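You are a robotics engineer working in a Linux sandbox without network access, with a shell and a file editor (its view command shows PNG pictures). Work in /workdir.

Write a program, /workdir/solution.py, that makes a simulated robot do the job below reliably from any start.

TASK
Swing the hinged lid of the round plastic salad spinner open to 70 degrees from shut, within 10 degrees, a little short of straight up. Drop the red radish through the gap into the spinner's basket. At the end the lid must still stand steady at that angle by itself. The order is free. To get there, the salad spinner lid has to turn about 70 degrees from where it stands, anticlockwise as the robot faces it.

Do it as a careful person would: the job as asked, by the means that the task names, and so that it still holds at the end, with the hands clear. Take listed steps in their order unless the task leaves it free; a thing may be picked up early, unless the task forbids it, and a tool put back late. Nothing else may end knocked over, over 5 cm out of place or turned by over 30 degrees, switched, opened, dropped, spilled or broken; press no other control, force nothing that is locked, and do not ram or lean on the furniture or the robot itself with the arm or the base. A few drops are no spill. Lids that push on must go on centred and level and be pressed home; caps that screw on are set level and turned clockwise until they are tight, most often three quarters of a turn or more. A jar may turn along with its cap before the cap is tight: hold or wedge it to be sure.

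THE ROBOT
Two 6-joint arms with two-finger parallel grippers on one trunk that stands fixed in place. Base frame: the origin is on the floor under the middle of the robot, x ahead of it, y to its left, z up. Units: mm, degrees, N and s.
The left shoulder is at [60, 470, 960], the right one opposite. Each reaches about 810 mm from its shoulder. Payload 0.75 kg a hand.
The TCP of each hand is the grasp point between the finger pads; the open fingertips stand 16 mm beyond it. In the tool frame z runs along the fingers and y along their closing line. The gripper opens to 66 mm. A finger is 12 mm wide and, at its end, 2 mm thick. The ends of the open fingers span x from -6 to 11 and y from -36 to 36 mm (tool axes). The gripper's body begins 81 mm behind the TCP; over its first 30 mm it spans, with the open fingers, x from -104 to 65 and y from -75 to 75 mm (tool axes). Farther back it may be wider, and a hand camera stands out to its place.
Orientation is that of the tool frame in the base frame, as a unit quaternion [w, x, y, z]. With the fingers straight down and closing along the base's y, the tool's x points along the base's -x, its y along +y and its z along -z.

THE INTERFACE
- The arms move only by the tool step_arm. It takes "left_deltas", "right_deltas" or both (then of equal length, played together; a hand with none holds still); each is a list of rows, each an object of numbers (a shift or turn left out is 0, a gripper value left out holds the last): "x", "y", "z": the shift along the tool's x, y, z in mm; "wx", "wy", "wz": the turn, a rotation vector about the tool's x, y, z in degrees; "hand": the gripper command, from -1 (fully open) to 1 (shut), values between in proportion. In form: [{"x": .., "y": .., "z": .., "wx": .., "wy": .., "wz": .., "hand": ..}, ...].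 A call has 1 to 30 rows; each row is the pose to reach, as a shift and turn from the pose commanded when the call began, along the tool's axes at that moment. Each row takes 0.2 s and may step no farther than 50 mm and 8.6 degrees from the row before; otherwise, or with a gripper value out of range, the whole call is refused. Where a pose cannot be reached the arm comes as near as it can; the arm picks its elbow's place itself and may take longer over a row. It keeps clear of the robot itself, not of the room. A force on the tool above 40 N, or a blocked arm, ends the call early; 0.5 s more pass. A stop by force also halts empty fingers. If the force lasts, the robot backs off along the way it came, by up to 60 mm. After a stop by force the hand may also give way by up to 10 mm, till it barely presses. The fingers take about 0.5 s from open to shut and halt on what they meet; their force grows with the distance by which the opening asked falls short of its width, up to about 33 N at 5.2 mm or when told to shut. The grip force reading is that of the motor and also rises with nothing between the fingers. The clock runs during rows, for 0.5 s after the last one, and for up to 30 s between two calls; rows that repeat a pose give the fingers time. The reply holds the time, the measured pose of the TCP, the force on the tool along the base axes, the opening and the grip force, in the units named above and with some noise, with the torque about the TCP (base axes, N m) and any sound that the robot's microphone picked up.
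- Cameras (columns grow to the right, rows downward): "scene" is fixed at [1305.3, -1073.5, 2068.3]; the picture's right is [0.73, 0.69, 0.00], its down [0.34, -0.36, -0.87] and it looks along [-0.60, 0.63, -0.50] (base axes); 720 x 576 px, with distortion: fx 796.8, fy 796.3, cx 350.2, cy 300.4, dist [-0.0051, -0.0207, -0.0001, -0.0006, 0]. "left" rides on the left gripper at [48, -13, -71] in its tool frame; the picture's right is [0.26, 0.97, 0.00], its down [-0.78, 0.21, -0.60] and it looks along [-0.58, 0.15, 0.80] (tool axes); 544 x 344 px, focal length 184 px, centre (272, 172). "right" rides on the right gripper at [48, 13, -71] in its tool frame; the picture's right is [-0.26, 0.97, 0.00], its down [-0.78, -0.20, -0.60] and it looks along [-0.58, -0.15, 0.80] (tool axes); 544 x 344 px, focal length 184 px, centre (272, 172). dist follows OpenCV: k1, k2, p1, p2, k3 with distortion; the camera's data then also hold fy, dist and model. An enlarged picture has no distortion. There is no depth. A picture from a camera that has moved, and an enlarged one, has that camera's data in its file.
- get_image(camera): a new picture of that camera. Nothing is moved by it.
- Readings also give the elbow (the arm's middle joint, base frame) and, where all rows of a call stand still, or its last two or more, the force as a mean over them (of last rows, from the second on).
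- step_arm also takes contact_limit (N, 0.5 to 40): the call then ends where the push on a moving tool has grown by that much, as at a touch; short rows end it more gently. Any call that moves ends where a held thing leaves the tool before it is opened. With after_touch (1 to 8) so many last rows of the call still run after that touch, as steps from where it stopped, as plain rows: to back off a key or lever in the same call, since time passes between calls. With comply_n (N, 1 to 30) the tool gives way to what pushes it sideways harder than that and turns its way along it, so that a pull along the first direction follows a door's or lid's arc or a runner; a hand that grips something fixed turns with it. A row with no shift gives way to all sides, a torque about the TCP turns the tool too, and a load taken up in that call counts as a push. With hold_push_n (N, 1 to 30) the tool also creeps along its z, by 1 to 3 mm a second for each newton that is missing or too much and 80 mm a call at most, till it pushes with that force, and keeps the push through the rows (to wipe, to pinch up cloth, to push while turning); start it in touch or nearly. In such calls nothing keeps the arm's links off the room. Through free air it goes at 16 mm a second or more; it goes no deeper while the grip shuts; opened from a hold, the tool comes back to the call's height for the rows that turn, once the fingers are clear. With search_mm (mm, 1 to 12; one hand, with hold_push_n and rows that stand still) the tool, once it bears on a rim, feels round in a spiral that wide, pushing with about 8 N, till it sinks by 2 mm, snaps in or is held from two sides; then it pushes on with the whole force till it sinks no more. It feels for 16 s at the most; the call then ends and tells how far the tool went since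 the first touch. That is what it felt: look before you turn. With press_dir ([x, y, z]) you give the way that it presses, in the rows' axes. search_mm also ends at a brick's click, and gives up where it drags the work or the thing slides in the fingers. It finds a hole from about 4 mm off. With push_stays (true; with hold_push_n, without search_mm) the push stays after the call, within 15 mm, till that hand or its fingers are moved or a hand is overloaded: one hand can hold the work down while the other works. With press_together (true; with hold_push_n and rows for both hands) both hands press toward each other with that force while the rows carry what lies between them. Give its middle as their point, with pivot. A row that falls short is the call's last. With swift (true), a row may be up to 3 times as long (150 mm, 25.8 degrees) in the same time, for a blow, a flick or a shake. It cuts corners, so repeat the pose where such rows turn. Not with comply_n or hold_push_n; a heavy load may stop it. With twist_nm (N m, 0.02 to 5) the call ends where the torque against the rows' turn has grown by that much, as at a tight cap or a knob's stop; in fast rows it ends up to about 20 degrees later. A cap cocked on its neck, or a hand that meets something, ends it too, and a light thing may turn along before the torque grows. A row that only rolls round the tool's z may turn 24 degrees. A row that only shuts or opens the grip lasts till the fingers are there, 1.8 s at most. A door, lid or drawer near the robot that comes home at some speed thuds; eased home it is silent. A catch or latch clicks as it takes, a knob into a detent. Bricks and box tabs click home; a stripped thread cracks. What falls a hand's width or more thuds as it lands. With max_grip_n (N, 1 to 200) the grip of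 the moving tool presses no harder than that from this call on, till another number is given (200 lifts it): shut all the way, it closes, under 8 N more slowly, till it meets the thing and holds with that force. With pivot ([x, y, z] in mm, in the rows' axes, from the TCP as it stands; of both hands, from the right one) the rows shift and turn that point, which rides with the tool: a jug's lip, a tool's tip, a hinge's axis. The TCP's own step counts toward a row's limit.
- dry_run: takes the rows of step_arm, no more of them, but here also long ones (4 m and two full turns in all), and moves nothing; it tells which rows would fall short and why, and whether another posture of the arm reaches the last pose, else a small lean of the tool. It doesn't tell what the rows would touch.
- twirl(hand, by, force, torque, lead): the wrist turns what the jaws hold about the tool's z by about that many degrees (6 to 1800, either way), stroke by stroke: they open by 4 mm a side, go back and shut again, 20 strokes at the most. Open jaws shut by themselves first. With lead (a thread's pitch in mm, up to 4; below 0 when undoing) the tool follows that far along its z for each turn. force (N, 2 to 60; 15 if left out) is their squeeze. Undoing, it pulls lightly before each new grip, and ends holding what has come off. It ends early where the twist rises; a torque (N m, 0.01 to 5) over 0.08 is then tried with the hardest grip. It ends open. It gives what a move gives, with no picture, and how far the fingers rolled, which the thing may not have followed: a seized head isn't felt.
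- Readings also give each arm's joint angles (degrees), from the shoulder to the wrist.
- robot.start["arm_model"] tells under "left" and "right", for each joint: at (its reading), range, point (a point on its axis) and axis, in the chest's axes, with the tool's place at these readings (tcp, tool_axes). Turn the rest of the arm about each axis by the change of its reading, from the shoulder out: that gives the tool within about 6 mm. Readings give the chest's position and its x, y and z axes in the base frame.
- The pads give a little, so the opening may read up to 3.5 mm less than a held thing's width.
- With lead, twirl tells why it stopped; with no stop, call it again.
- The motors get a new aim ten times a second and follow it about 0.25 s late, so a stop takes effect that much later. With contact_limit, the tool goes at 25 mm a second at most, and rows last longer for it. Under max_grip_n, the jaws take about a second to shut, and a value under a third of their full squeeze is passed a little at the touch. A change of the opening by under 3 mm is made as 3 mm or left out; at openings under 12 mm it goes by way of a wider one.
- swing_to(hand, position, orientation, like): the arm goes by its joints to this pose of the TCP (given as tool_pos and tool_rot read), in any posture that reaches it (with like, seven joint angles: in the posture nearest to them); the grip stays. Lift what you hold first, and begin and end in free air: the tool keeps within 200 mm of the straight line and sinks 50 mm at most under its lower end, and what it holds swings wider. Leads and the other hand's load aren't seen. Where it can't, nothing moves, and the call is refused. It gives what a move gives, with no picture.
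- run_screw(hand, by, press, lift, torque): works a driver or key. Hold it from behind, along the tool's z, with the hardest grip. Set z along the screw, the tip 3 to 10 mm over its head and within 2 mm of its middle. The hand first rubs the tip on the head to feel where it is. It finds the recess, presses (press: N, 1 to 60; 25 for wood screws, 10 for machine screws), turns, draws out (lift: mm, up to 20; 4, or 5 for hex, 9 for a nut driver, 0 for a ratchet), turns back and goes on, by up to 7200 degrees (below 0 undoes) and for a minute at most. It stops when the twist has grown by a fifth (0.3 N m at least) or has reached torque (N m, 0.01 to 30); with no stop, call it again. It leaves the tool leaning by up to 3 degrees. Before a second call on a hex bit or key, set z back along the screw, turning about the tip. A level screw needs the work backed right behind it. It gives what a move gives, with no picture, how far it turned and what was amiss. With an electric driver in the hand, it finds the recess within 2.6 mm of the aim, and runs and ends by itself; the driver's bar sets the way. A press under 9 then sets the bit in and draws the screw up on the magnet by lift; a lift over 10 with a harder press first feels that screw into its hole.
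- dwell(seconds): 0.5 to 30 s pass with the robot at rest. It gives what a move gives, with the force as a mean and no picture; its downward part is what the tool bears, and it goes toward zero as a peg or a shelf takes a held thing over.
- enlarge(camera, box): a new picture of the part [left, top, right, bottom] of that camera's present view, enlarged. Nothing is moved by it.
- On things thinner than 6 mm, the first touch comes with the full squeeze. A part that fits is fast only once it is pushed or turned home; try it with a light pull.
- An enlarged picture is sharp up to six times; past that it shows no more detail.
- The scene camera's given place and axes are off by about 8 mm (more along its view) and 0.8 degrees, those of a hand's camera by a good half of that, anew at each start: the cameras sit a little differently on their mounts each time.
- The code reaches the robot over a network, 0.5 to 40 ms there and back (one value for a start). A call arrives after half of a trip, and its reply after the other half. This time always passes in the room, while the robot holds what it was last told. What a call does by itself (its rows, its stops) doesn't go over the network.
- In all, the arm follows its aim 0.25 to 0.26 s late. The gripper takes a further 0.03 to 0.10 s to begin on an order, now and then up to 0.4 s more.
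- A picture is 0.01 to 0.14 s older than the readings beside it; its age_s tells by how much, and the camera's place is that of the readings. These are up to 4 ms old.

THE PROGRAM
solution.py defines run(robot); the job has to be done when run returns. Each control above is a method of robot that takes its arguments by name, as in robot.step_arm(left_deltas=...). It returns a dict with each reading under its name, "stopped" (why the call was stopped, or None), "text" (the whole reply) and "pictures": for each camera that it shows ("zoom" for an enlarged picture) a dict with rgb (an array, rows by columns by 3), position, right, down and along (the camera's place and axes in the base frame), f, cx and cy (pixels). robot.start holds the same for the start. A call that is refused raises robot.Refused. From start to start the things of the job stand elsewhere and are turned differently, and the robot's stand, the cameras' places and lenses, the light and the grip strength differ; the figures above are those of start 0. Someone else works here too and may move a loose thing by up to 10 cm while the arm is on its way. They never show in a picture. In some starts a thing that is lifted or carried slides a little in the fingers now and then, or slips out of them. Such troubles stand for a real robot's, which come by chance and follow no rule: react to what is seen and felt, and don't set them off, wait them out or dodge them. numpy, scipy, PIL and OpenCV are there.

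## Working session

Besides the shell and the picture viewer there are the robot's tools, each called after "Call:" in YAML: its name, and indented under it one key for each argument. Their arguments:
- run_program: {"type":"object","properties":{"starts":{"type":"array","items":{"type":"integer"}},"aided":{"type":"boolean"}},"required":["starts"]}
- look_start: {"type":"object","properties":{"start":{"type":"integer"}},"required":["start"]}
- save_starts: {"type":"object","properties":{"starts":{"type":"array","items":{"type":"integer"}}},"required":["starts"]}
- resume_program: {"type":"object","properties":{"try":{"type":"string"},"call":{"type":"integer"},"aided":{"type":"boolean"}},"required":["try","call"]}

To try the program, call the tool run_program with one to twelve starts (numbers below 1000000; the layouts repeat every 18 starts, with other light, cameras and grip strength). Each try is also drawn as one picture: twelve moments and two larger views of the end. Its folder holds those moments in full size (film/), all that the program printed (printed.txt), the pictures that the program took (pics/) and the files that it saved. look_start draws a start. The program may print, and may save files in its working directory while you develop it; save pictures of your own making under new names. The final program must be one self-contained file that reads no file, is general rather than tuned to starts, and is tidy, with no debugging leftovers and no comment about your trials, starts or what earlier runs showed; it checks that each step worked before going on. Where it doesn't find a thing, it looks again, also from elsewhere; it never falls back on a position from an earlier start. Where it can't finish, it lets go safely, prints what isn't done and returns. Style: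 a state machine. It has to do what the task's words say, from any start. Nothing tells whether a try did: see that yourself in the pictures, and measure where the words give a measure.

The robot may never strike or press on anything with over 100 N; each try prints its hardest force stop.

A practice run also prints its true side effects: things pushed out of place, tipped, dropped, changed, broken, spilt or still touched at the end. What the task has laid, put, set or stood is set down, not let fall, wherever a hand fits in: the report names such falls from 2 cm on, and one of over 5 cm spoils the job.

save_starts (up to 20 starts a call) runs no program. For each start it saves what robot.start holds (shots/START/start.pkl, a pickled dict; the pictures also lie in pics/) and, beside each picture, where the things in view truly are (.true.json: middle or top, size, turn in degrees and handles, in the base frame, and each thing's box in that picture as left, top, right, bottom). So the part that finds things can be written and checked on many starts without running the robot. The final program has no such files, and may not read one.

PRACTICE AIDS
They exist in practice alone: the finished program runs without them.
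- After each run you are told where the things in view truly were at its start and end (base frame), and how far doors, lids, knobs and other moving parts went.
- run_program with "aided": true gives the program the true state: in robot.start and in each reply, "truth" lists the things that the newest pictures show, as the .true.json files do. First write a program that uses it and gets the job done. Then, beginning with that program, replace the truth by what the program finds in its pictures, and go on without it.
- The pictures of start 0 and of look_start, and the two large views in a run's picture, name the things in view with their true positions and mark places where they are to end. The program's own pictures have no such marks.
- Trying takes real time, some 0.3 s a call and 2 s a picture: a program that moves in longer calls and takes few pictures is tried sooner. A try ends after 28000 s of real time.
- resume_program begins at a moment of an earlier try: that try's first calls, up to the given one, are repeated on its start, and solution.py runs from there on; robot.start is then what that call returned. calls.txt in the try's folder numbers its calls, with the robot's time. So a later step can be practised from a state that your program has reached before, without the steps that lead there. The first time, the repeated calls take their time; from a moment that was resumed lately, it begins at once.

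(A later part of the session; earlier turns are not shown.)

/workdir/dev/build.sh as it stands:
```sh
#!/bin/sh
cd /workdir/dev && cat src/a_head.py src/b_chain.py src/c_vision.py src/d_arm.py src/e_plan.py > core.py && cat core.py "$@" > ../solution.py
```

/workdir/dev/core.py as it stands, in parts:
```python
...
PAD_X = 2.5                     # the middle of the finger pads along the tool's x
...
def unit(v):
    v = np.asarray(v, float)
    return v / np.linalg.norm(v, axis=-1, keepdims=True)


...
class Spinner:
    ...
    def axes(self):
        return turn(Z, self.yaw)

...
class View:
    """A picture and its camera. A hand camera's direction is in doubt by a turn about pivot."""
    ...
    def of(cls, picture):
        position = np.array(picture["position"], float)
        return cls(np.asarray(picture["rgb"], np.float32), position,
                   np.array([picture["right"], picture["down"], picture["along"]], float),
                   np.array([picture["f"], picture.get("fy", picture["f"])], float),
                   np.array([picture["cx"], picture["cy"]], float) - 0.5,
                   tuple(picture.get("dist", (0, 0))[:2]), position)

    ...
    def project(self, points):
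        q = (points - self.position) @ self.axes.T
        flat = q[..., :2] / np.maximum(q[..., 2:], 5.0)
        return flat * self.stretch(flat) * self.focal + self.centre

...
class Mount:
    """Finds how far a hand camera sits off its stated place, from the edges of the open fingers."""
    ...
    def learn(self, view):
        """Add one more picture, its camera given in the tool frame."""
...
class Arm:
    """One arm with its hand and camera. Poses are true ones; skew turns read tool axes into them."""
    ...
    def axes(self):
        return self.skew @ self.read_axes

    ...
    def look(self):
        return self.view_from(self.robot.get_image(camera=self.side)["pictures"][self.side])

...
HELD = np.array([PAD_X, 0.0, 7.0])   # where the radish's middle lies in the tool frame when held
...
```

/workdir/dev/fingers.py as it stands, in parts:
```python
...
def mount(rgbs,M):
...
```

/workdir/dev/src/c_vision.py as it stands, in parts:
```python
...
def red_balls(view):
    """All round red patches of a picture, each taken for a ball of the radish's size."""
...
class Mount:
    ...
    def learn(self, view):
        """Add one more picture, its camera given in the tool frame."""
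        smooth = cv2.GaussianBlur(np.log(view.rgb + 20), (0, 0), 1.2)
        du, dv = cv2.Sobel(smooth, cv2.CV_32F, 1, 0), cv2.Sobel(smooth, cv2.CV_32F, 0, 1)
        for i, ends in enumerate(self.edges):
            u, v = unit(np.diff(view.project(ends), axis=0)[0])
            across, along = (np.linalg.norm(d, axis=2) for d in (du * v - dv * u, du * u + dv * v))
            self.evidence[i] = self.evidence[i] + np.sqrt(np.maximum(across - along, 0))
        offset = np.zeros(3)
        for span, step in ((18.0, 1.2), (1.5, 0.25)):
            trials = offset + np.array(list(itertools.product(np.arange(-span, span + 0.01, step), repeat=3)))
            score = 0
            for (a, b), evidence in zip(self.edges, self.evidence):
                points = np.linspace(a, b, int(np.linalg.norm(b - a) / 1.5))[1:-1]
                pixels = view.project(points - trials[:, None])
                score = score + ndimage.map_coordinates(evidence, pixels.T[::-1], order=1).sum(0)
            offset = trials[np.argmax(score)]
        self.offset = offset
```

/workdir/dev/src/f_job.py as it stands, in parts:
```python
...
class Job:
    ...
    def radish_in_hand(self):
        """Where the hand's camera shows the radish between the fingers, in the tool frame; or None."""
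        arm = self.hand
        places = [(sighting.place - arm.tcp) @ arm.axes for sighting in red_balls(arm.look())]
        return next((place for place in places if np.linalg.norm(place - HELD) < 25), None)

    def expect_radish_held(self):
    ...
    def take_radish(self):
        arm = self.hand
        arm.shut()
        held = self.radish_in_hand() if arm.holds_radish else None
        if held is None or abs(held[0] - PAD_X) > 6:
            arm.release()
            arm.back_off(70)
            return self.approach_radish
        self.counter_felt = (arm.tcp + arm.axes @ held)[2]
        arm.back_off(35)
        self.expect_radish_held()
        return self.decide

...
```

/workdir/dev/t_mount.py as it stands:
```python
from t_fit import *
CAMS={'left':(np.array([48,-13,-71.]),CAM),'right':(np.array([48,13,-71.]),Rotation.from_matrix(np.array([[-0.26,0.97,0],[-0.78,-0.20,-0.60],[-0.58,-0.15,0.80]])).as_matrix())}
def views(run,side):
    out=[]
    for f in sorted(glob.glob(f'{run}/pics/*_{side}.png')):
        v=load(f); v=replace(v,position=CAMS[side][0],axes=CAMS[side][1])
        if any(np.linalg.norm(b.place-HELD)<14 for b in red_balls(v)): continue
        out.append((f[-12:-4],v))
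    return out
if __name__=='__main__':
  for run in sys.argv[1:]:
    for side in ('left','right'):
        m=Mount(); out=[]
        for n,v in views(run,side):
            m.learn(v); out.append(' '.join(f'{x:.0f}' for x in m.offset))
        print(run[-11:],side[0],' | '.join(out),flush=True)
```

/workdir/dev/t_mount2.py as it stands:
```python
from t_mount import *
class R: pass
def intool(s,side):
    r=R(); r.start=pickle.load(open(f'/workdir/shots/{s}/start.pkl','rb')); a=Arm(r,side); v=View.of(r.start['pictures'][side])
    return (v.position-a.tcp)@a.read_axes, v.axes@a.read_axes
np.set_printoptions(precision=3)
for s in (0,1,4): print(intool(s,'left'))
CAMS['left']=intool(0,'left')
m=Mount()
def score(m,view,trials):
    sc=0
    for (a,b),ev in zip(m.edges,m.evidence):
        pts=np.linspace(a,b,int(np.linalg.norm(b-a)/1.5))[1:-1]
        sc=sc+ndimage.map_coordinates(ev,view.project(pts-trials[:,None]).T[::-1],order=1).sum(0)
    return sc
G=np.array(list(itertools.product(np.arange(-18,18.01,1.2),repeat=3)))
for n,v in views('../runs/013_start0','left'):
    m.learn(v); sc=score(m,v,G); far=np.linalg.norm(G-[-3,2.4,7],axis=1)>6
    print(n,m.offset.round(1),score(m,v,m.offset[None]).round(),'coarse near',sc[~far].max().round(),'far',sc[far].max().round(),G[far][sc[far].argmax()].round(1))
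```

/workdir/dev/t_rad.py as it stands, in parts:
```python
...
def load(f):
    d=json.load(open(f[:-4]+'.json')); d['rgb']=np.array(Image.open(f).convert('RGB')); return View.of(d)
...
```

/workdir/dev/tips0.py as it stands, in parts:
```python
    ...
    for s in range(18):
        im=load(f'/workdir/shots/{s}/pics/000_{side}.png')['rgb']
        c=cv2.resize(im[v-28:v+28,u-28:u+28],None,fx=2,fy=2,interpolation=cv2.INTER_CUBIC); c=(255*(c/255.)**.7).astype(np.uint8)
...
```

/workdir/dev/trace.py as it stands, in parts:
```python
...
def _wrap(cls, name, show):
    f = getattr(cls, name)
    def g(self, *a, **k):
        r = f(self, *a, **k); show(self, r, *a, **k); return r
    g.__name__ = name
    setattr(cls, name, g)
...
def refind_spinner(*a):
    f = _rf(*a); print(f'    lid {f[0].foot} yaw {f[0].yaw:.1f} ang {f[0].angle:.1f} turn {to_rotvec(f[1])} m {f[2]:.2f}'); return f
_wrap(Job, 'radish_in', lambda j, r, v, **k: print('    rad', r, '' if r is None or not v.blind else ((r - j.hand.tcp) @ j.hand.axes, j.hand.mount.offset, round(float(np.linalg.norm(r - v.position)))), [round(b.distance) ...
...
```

```bash
cd /workdir/dev && cat > t_mount3.py <<'E'
exec(open('t_mount2.py').read().split("for n,v in views")[0])
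V=dict(views('../runs/013_start0','left'))
ims=[]
for n in ('003_left','038_left'):
    v=V[n]; k=3
    im=cv2.resize((255*(v.rgb/255)**0.6).astype(np.uint8),None,fx=k,fy=k,interpolation=cv2.INTER_CUBIC)
    for off,col in (([-3.3,2.3,7],(0,255,0)),([-7.2,0,18.3],(255,0,0))):
        for e in m.edges:
            p=((v.project(e-off)+.5)*k).astype(int); cv2.line(im,tuple(p[0]),tuple(p[1]),col,1)
    ims.append(im[250:,:])
Image.fromarray(np.vstack(ims)).save('/workdir/v/a.png')
E
python t_mount3.py >/dev/null
```

```text
(no output)
```

View /workdir/v/a.png

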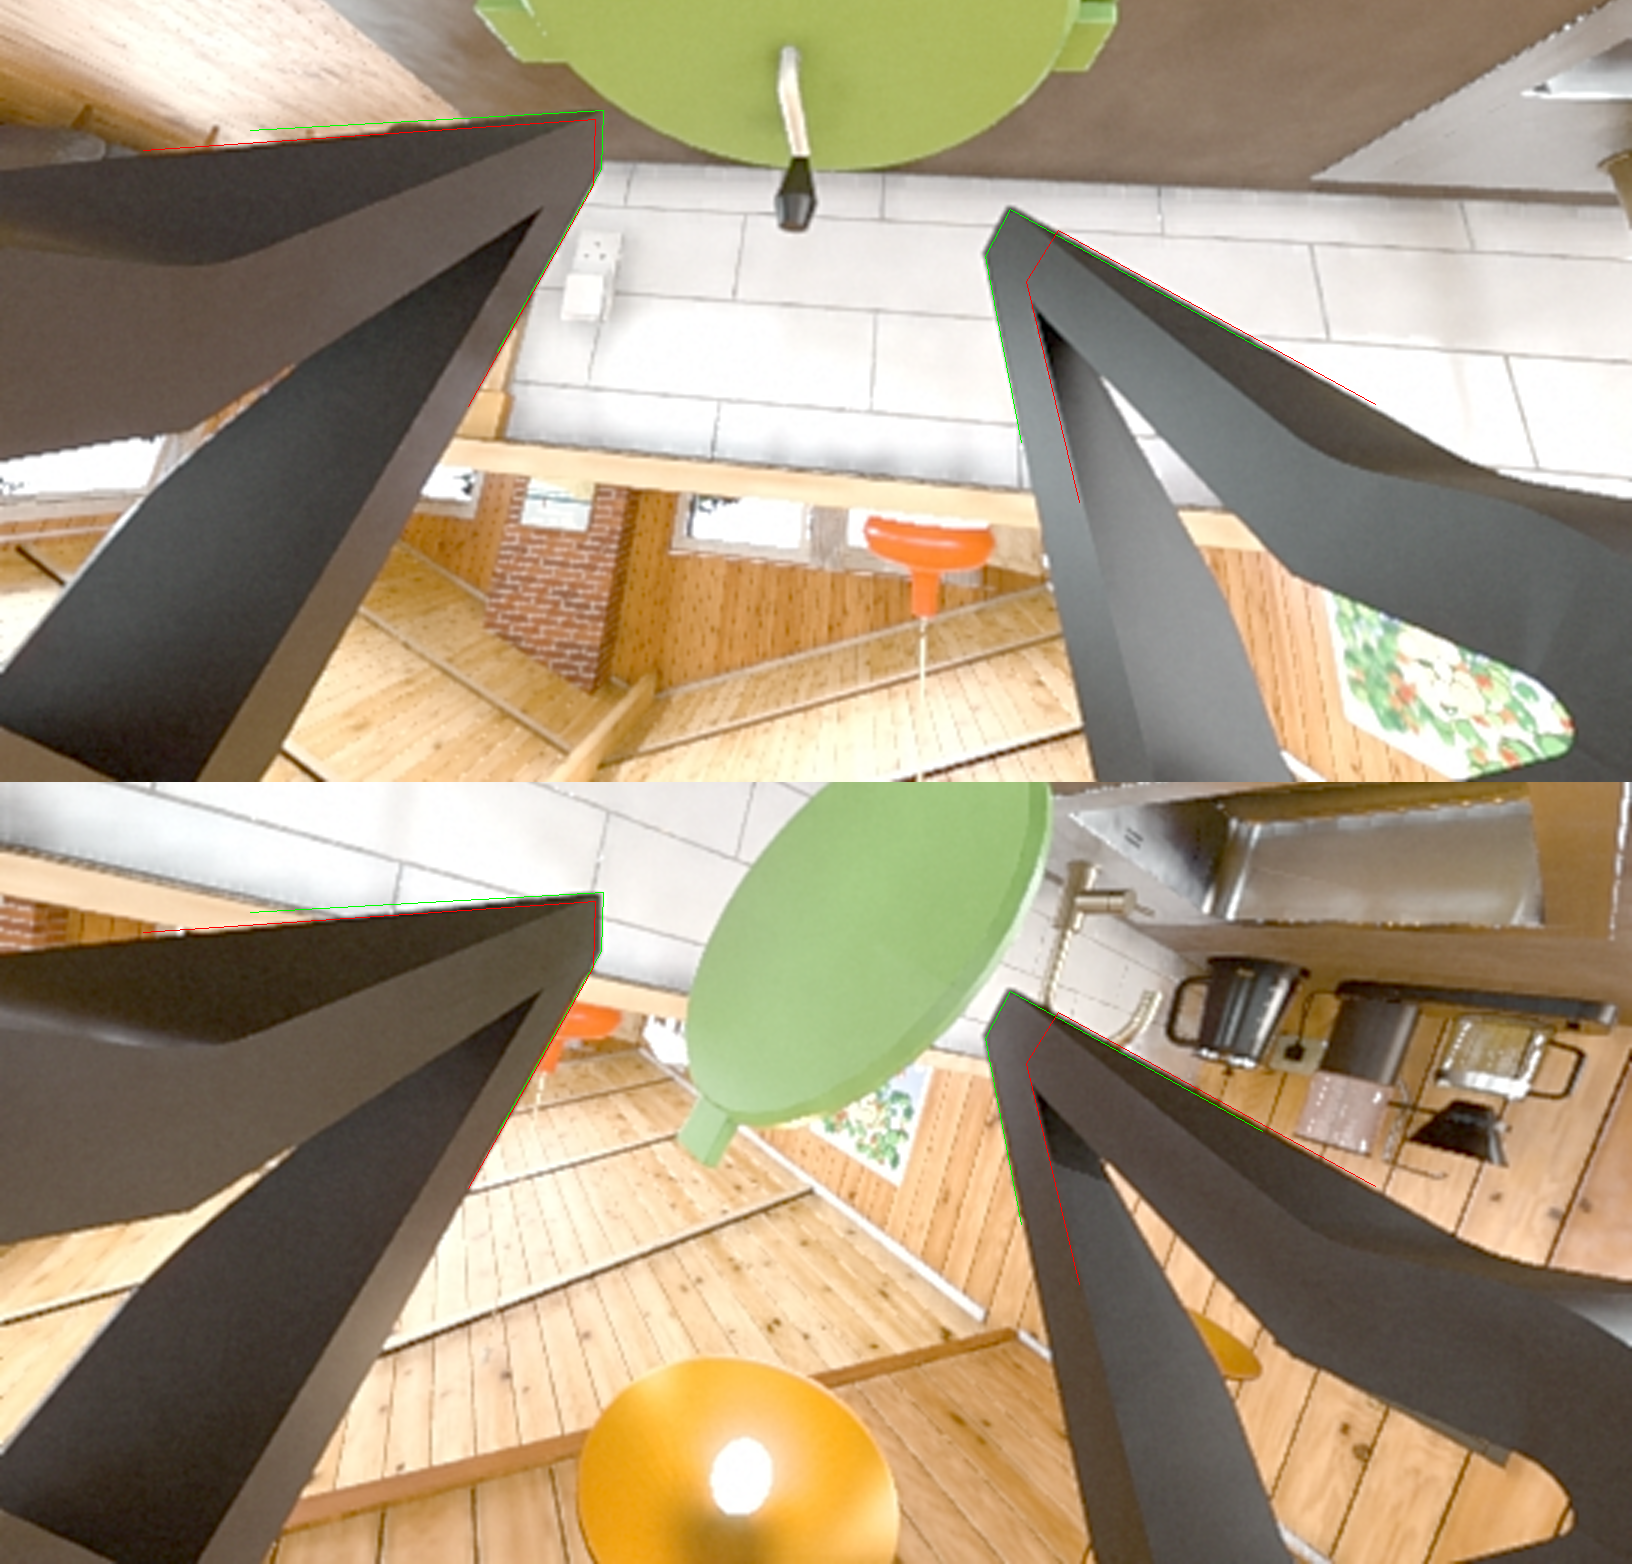

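```bash
cd /workdir/dev && cat > t_mount4.py <<'E'
from t_mount import *
from scipy.optimize import minimize
class R: pass
def intool(s,side):
    r=R(); r.start=pickle.load(open(f'/workdir/shots/{s}/start.pkl','rb')); a=Arm(r,side); v=View.of(r.start['pictures'][side])
    return (v.position-a.tcp)@a.read_axes, v.axes@a.read_axes
np.set_printoptions(precision=2)
if __name__=='__main__':
  data=[]
  for run in ['013_start0','013_start1','013_start4','013_start5','013_start10','013_start11','011_start16','012_start3','012_start22','010_start2']:
    s=int(run.split('start')[1])
    for side in ('left','right'):
        CAMS[side]=intool(s,side); V=views('../runs/'+run,side)
        if len(V)<4: continue
        m=Mount(); m.learn.__func__
        ev=[0]*6
        for n,view in V:
            smooth = cv2.GaussianBlur(np.log(view.rgb + 20), (0, 0), 1.2)
            du, dv = cv2.Sobel(smooth, cv2.CV_32F, 1, 0), cv2.Sobel(smooth, cv2.CV_32F, 0, 1)
            for i, ends in enumerate(m.edges):
                u, v = unit(np.diff(view.project(ends), axis=0)[0])
                across, along = (np.linalg.norm(d, axis=2) for d in (du * v - dv * u, du * u + dv * v))
                ev[i] = ev[i] + np.sqrt(np.maximum(across - along, 0))/len(V)
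        data.append((run,side,replace(view,rgb=None),ev))
  pickle.dump(data,open('/tmp/mount.pkl','wb'))
E
python t_mount4.py; cat > t_mount5.py <<'E'
from t_mount4 import *
data=pickle.load(open('/tmp/mount.pkl','rb')); m=Mount()
G=np.array(list(itertools.product(np.arange(-18,18.01,1.2),repeat=3))); F=np.array(list(itertools.product(np.arange(-1.5,1.51,.25),repeat=3)))
def per(view,ev,trials,edges):
    return np.array([ndimage.map_coordinates(e,view.project(np.linspace(a,b,12)[1:-1]-trials[:,None]).T[::-1],order=1).mean(0) for (a,b),e in zip(edges,ev)])
for run,side,view,ev in data:
    f=lambda t:np.sqrt(per(view,ev,t,m.edges)).sum(0)
    o=G[f(G).argmax()]; o=(o+F)[f(o+F).argmax()]
    out=[]
    for i in (0,2,3,5):
        a,b=m.edges[i]; k=0 if i in(0,3) else 1
        best=[]
        for d in np.arange(-5,5,.1):
            e=m.edges[i].copy(); e[k,0 if k==0 else 1]+=d*(1 if k==0 else np.sign(e[k,1])); best.append((per(view,[ev[i]],o[None],[e])[0,0],d))
        out.append(round(max(best)[1],1))
    print(run,side,o,per(view,ev,o[None],m.edges)[:,0],out)
E
python t_mount5.py
```

```text
013_start0 left [-3.1  2.4  6.2] [0.87 1.58 1.75 0.94 0.99 1.27] [np.float64(-1.5), np.float64(-0.3), np.float64(0.9), np.float64(0.6)]
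013_start1 left [-11.5    0.25   4.8 ] [1.53 1.8  1.72 1.13 1.11 1.39] [np.float64(0.1), np.float64(-0.1), np.float64(-4.2), np.float64(-0.5)]
013_start1 right [-4.1   2.65 -3.8 ] [1.28 0.99 1.02 1.58 1.29 1.47] [np.float64(0.3), np.float64(0.2), np.float64(-0.1), np.float64(-0.2)]
013_start4 left [-2.15 -0.   -5.8 ] [1.71 1.85 1.86 1.26 1.21 1.62] [np.float64(-0.2), np.float64(0.1), np.float64(0.4), np.float64(0.1)]
013_start5 left [-0.95  2.65 -5.3 ] [1.69 1.94 1.76 1.48 1.25 1.67] [np.float64(-0.1), np.float64(-0.3), np.float64(-0.2), np.float64(-0.0)]
013_start10 left [-5.3  0.7  7. ] [1.55 1.79 1.7  1.12 1.25 1.53] [np.float64(-0.3), np.float64(-0.0), np.float64(-0.0), np.float64(-0.1)]
013_start10 right [-6.25  1.45 -2.15] [1.13 1.21 1.42 1.17 1.29 1.51] [np.float64(0.5), np.float64(-0.0), np.float64(-0.5), np.float64(-0.0)]
013_start11 left [-2.9   0.95  1.7 ] [1.64 1.85 1.78 1.17 1.15 1.58] [np.float64(-0.4), np.float64(-0.1), np.float64(0.6), np.float64(0.3)]
013_start11 right [ 0.25  6.95 -5.3 ] [1.33 1.56 1.57 1.34 1.51 1.69] [np.float64(0.9), np.float64(0.5), np.float64(-1.1), np.float64(-0.1)]
011_start16 left [-3.85 -1.9   4.6 ] [1.42 1.79 1.66 1.34 1.29 1.7 ] [np.float64(-1.0), np.float64(-0.2), np.float64(0.7), np.float64(0.2)]
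011_start16 right [ 4.1 -0.7 -1. ] [1.1  1.   1.1  0.99 1.18 1.23] [np.float64(0.5), np.float64(0.7), np.float64(-0.9), np.float64(0.1)]
012_start3 left [-3.1  1.2  9.8] [0.88 1.96 1.98 1.03 0.76 1.32] [np.float64(-0.3), np.float64(-0.0), np.float64(0.3), np.float64(0.2)]
012_start22 left [ 6.7  2.9 -1.9] [0.88 1.58 1.98 0.96 0.97 1.58] [np.float64(-0.6), np.float64(0.1), np.float64(0.5), np.float64(0.1)]
```

```bash
cd /workdir/dev && cat > t_mount6.py <<'E'
from t_mount4 import *
data=pickle.load(open('/tmp/mount.pkl','rb')); m=Mount()
G=np.array(list(itertools.product(np.arange(-18,18.01,1.2),repeat=3))); F=np.array(list(itertools.product(np.arange(-1.5,1.51,.25),repeat=3)))
def per(view,ev,trials,edges):
    return np.array([ndimage.map_coordinates(e,view.project(np.linspace(a,b,12)[1:-1]-trials[:,None]).T[::-1],order=1).mean(0) for (a,b),e in zip(edges,ev)])
def evid(view):
    smooth = cv2.GaussianBlur(np.log(view.rgb + 20), (0, 0), 1.2); ev=[]
    du, dv = cv2.Sobel(smooth, cv2.CV_32F, 1, 0), cv2.Sobel(smooth, cv2.CV_32F, 0, 1)
    for i, ends in enumerate(m.edges):
        u, v = unit(np.diff(view.project(ends), axis=0)[0])
        across, along = (np.linalg.norm(d, axis=2) for d in (du * v - dv * u, du * u + dv * v))
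        ev.append(np.sqrt(np.maximum(across - along, 0)))
    return ev
for s in range(36):
    for side in ('left','right'):
        p,a=intool(s,side); v=replace(load(f'/workdir/shots/{s}/pics/000_{side}.png'),position=p,axes=a); data.append((str(s),side,v,evid(v)))
for run,side,view,ev in data:
    P=per(view,ev,G,m.edges); out=[]
    for g in (lambda x:x.sum(0), lambda x:np.log(x+0.2).sum(0)):
        sc=g(P); o=G[sc.argmax()]; o=(o+F)[g(per(view,ev,o+F,m.edges)).argmax()]
        far=np.linalg.norm(G-o,axis=1)>6
        out.append(f'{o.round(1)} margin {sc.max()-sc[far].max():.2f}')
    print(run,side[0],*out)
E
python t_mount6.py
```

```text
013_start0 l [-3.1  2.4  6.4] margin 1.01 [-3.1  2.4  6.2] margin 1.16
013_start1 l [-11.5   0.2   4.7] margin 1.48 [-11.6   0.2   4.8] margin 2.00
013_start1 r [-4.1  2.6 -3.8] margin 1.03 [-4.1  2.6 -3.9] margin 1.52
013_start4 l [-2.2 -0.  -5.6] margin 2.59 [-2.2 -0.  -5.8] margin 2.63
013_start5 l [-1.   2.6 -5.3] margin 2.83 [-1.   2.6 -5.3] margin 3.01
013_start10 l [-5.3  0.7  7. ] margin 1.89 [-5.3  0.7  7. ] margin 2.78
013_start10 r [-6.3  1.4 -2.2] margin 2.22 [-6.3  1.4 -2.2] margin 2.87
013_start11 l [-2.9  0.9  1.9] margin 2.16 [-2.9  0.9  1.7] margin 2.19
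013_start11 r [ 0.2  6.9 -5.3] margin 2.17 [ 0.2  6.9 -5.3] margin 2.45
011_start16 l [-3.9 -1.9  4.6] margin 2.04 [-3.9 -1.9  4.6] margin 2.56
011_start16 r [ 4.1 -0.7 -1. ] margin 1.55 [ 4.1 -0.7 -1. ] margin 2.03
012_start3 l [-3.1  1.2  9.8] margin 2.01 [-3.1  1.2  9.8] margin 2.75
012_start22 l [ 6.7  3.1 -2.2] margin 1.12 [ 6.7  2.9 -2.2] margin 1.38
0 l [-3.1  2.4  6. ] margin 1.07 [-3.1  2.4  6. ] margin 1.56
0 r [ 2.6  5.5 -5.3] margin 1.80 [ 2.9  5.5 -5.6] margin 2.56
1 l [-11.3   0.2   4.6] margin 0.47 [-11.3   0.2   4.3] margin 0.96
1 r [-4.3  2.6 -2.9] margin 1.06 [-4.3  2.6 -2.9] margin 0.56
2 l [-5.8 -1.9  4.8] margin 1.38 [-5.8 -1.9  4.8] margin 2.19
2 r [-7.  -6.3 -0.8] margin 3.02 [-7.  -6.3 -0.8] margin 2.24
3 l [-3.1  0.9  9.8] margin 2.65 [-3.1  0.9  9.8] margin 3.12
3 r [2.4 3.8 0.9] margin 3.17 [2.4 3.8 0.9] margin 2.23
4 l [-2.2 -0.  -5.8] margin 2.52 [-2.2 -0.  -5.8] margin 3.04
4 r [ 0.5  1.4 -0.8] margin 2.56 [ 0.5  1.4 -0.8] margin 2.43
5 l [-0.7  2.6 -5.6] margin 1.75 [-0.7  2.6 -5.6] margin 2.56
5 r [-3.4 -1.9 -2.9] margin 2.54 [-3.4 -1.9 -3.2] margin 2.23
6 l [-3.1 -3.9 -0.8] margin 2.01 [-3.1 -3.9 -0.8] margin 2.12
6 r [-2.7 -1.5 -6.7] margin 2.35 [-2.7 -1.5 -7. ] margin 1.99
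7 l [ 4.1  2.1 -4.1] margin 1.17 [ 4.1  2.1 -4.1] margin 1.58
7 r [-2.7 -0.5  0.5] margin 3.14 [-2.7 -0.5  0.5] margin 2.89
8 l [ 1.7 -2.7 -2.2] margin 1.48 [ 1.7 -2.7 -2.4] margin 1.84
8 r [-0.3  4.3 -3.1] margin 1.92 [-0.3  4.3 -3.1] margin 2.37
9 l [ 1.2 -1.9 -7.7] margin 1.31 [ 1.2 -1.9 -7.7] margin 1.97
9 r [-5.1  1.2  3.3] margin 3.08 [-5.1  1.2  3.3] margin 1.69
10 l [-5.3  0.5  6.2] margin 1.42 [-5.3  0.5  6.2] margin 1.43
10 r [-6.3  1.4 -1.7] margin 3.38 [-6.3  1.4 -1.9] margin 2.33
11 l [-2.9  0.9  1.4] margin 2.25 [-2.9  0.9  1.4] margin 2.59
11 r [ 0.5  6.9 -5.3] margin 2.11 [ 0.2  6.9 -5.1] margin 2.28
12 l [-9.1 -1.9 15.8] margin 1.73 [-9.1 -1.9 15.8] margin 2.35
12 r [ 0.5 -3.6  0.2] margin 2.52 [ 0.5 -3.6  0.2] margin 1.72
13 l [-2.4 -3.9 -7.7] margin 1.19 [-2.4 -3.9 -7.7] margin 1.92
13 r [ 1.9  4.3 -5. ] margin 2.81 [ 1.9  4.3 -5. ] margin 2.78
14 l [-4.6  5.5  5.2] margin 1.77 [-4.6  5.5  5.2] margin 2.39
14 r [-0.5 -1.7 -8.1] margin 2.79 [-0.5 -1.7 -8.1] margin 2.55
15 l [-3.9 -0.  -1.2] margin 2.55 [-3.9 -0.  -1.2] margin 2.85
15 r [-5.8  0.2 -2.7] margin 3.28 [-5.8  0.2 -2.9] margin 2.20
16 l [-3.6 -1.9  3.8] margin 1.62 [-3.6 -1.9  4.1] margin 2.49
16 r [ 3.8 -1.  -0.3] margin 2.30 [ 3.8 -1.  -0.3] margin 2.00
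17 l [-6.   1.2  8.1] margin 2.27 [-6.   1.2  8.1] margin 2.20
17 r [ 7.2  2.4 -9.9] margin 3.32 [ 7.2  2.4 -9.9] margin 2.74
18 l [-0.5  2.9 -1.2] margin 1.41 [-0.5  2.8 -1.2] margin 2.09
18 r [-2.7 -1.9  2.1] margin 1.97 [-2.7 -1.9  2.1] margin 1.54
19 l [ 6.  -1.9  0.2] margin 0.59 [ 6.  -2.   0.4] margin 1.38
19 r [-5.1 -5.5  5. ] margin 2.88 [-5.1 -5.5  5. ] margin 2.31
20 l [ 2.1 -0.7 -9.6] margin 1.62 [ 2.1 -0.7 -9.8] margin 2.30
20 r [ 5.5 -0.  -6.5] margin 2.86 [ 5.5 -0.  -6.5] margin 2.26
21 l [ 0.7  2.9 -1.9] margin 1.29 [ 0.7  2.9 -1.9] margin 1.92
21 r [ 4.1 -1.   5.2] margin 3.43 [ 4.1 -1.   5. ] margin 2.85
22 l [ 6.5  3.1 -2. ] margin 1.16 [ 6.5  3.1 -2. ] margin 1.70
22 r [  5.5   7.2 -11. ] margin 1.99 [  5.5   7.2 -11. ] margin 2.36
23 l [ 1.9 -0.3 -2.2] margin 1.20 [ 1.9 -0.3 -2.2] margin 1.95
23 r [  0.7   3.1 -15.3] margin 3.18 [  0.7   3.1 -15.6] margin 3.11
24 l [ 5.  -5.3  3.1] margin 1.77 [ 5.3 -5.3  3.1] margin 2.36
24 r [-3.4 -1.2 -2.4] margin 2.43 [-3.4 -1.2 -2.7] margin 1.66
25 l [ 9.8  1.2 -2.4] margin 0.99 [ 9.8  1.2 -2.4] margin 1.38
25 r [ 5.3 -1.9 -3.4] margin 2.37 [ 5.3 -1.9 -3.4] margin 2.57
26 l [-0.3 -3.1 -1.2] margin 1.08 [-0.3 -3.1 -1.2] margin 1.59
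26 r [ 4.3  4.3 -7.4] margin 1.74 [ 4.3  4.3 -7.2] margin 2.00
27 l [-2.2  1.7 -0.3] margin 2.00 [-2.2  1.7 -0.3] margin 2.82
27 r [  3.8  -2.7 -11.8] margin 3.55 [  3.6  -2.7 -11.5] margin 2.89
28 l [-5.6  4.8  3.1] margin 1.95 [-5.5  4.8  3.1] margin 2.62
28 r [13.4  1.4 -5.3] margin 2.01 [13.4  1.4 -5.3] margin 1.17
29 l [  3.6  -0.5 -10.4] margin 0.98 [  3.6  -0.5 -10.4] margin 1.45
29 r [ 1.4  0.7 -1.7] margin 1.12 [ 1.4  0.7 -1.5] margin 0.60
30 l [ 1.7 -5.1 -3.4] margin 1.44 [ 1.7 -5.1 -3.4] margin 1.98
30 r [-5.1 -1.   1.7] margin 3.30 [-5.1 -1.   1.7] margin 2.46
31 l [1.7 2.6 0.4] margin 1.64 [1.7 2.6 0.4] margin 2.28
31 r [-5.5 -1.  -1.3] margin 2.19 [-5.5 -1.  -1.3] margin 2.14
32 l [-2.7  3.3  4.5] margin 0.98 [-2.7  3.3  4.3] margin 1.54
32 r [0.9 0.2 0.5] margin 2.74 [0.9 0.2 0.5] margin 2.25
33 l [-9.4  0.7  4.5] margin 1.07 [-9.4  0.9  4.8] margin 1.77
33 r [ 0.5 -1.5 -0.3] margin 2.43 [ 0.5 -1.5 -0.3] margin 1.36
34 l [-6.3 -6.3 -3.1] margin 2.72 [-6.3 -6.3 -3.1] margin 2.67
34 r [ 1.9 -0.7 -3.8] margin 2.26 [ 1.9 -0.7 -3.8] margin 2.18
35 l [ 1.2  0.9 -4.8] margin 1.73 [ 1.2  0.7 -5.1] margin 2.34
35 r [ 1.7  0.9 -2.7] margin 2.93 [ 1.7  0.9 -2.7] margin 2.05
```

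```bash
cd /workdir/dev && python - <<'E'
def sub(path, old, new):
    s=open(path).read()
    assert s.count(old)==1, (path, old, s.count(old))
    open(path,'w').write(s.replace(old,new))
C,F='src/c_vision.py','src/f_job.py'
sub(C,'''        for span, step in ((18.0, 1.2), (1.5, 0.25)):
            trials = offset + np.array(list(itertools.product(np.arange(-span, span + 0.01, step), repeat=3)))
            score = 0
            for (a, b), evidence in zip(self.edges, self.evidence):
                points = np.linspace(a, b, int(np.linalg.norm(b - a) / 1.5))[1:-1]
                pixels = view.project(points - trials[:, None])
                score = score + ndimage.map_coordinates(evidence, pixels.T[::-1], order=1).sum(0)
''','''        for spans, step in (((20, 14, 24), 1.2), ((1.5, 1.5, 1.5), 0.25)):
            trials = offset + list(itertools.product(*(np.arange(-span, span + 0.01, step) for span in spans)))
            score = 0
            for (a, b), evidence in zip(self.edges, self.evidence):
                pixels = view.project(np.linspace(a, b, 12)[1:-1] - trials[:, None])
                score = score + np.sqrt(ndimage.map_coordinates(evidence, pixels.T[::-1], order=1).mean(0))
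''')
sub(F,'''        places = [(sighting.place - arm.tcp) @ arm.axes for sighting in red_balls(arm.look())]
        return next((place for place in places if np.linalg.norm(place - HELD) < 25), None)
''','''        for sighting in red_balls(arm.look()):
            place, ray = (sighting.place - arm.tcp) @ arm.axes, sighting.ray @ arm.axes
            if np.linalg.norm(place - HELD) < 25:
                return place + ray * (PAD_X - place[0]) / ray[0]
        return None
''')
sub(F,'abs(held[0] - PAD_X) > 6','abs(held[2] - HELD[2]) > 10')
s=open('trace.py').read()
s=s.replace("np.set_printoptions(","import builtins\n_log=open('trace.txt','w')\ndef print(*a):\n    builtins.print(*a,file=_log,flush=True)\n    if not str(a[0]).startswith(('  ','[')): builtins.print(*a)\nnp.set_printoptions(",1)
s=s.replace("m {f[2]:.2f}')","m {f[2]:.2f}')")
s+='''
_wrap(Mount, 'learn', lambda m, r, v: (print('    mount', m.offset) if np.linalg.norm(m.offset - getattr(m, '_o', 99)) > 1.5 else None, setattr(m, '_o', m.offset)))
_pd = plan_drop
def plan_drop(*a):
    d = _pd(*a); print('    drop', d[0], round(d[2])); return d
'''
open('trace.py','w').write(s)
E
./build.sh src/f_job.py trace.py; python t_mount.py ../runs/013_start0 ../runs/012_start22 | cut -c1-200; time python -c "
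from t_mount import *
m=Mount(); v=views('../runs/013_start0','right')[0][1]
import time; t=time.time(); m.learn(v); print(time.time()-t)"
```

```text
/013_start0 l -3 3 6 | -3 3 6 | -3 3 7 | -3 3 6 | -3 3 6 | -3 3 7 | -3 3 7 | -3 3 7 | -3 3 7 | -3 3 7 | -3 3 7 | -3 3 7 | -3 3 7 | -3 3 7 | -3 3 7 | -3 3 7 | -3 3 7 | -3 3 7 | -3 3 7 | -3 3 7 | -3 3 7
/013_start0 r 3 4 -4
012_start22 l 8 3 -2 | 8 3 -2 | 8 3 -2 | 8 3 -2 | 8 3 -2 | 8 3 -2 | 8 3 -2 | 8 3 -2 | 8 3 -2 | 8 3 -2 | 8 3 -2 | 8 3 -2 | 8 3 -2 | 8 3 -2 | 8 3 -2 | 8 3 -2 | 8 3 -2 | 8 3 -2 | 8 3 -2 | 8 3 -2 | 8 3 -2
012_start22 r 6 5 -9
0.5658557415008545
real	0m1.308s
user	0m1.367s
sys	0m0.115s
```

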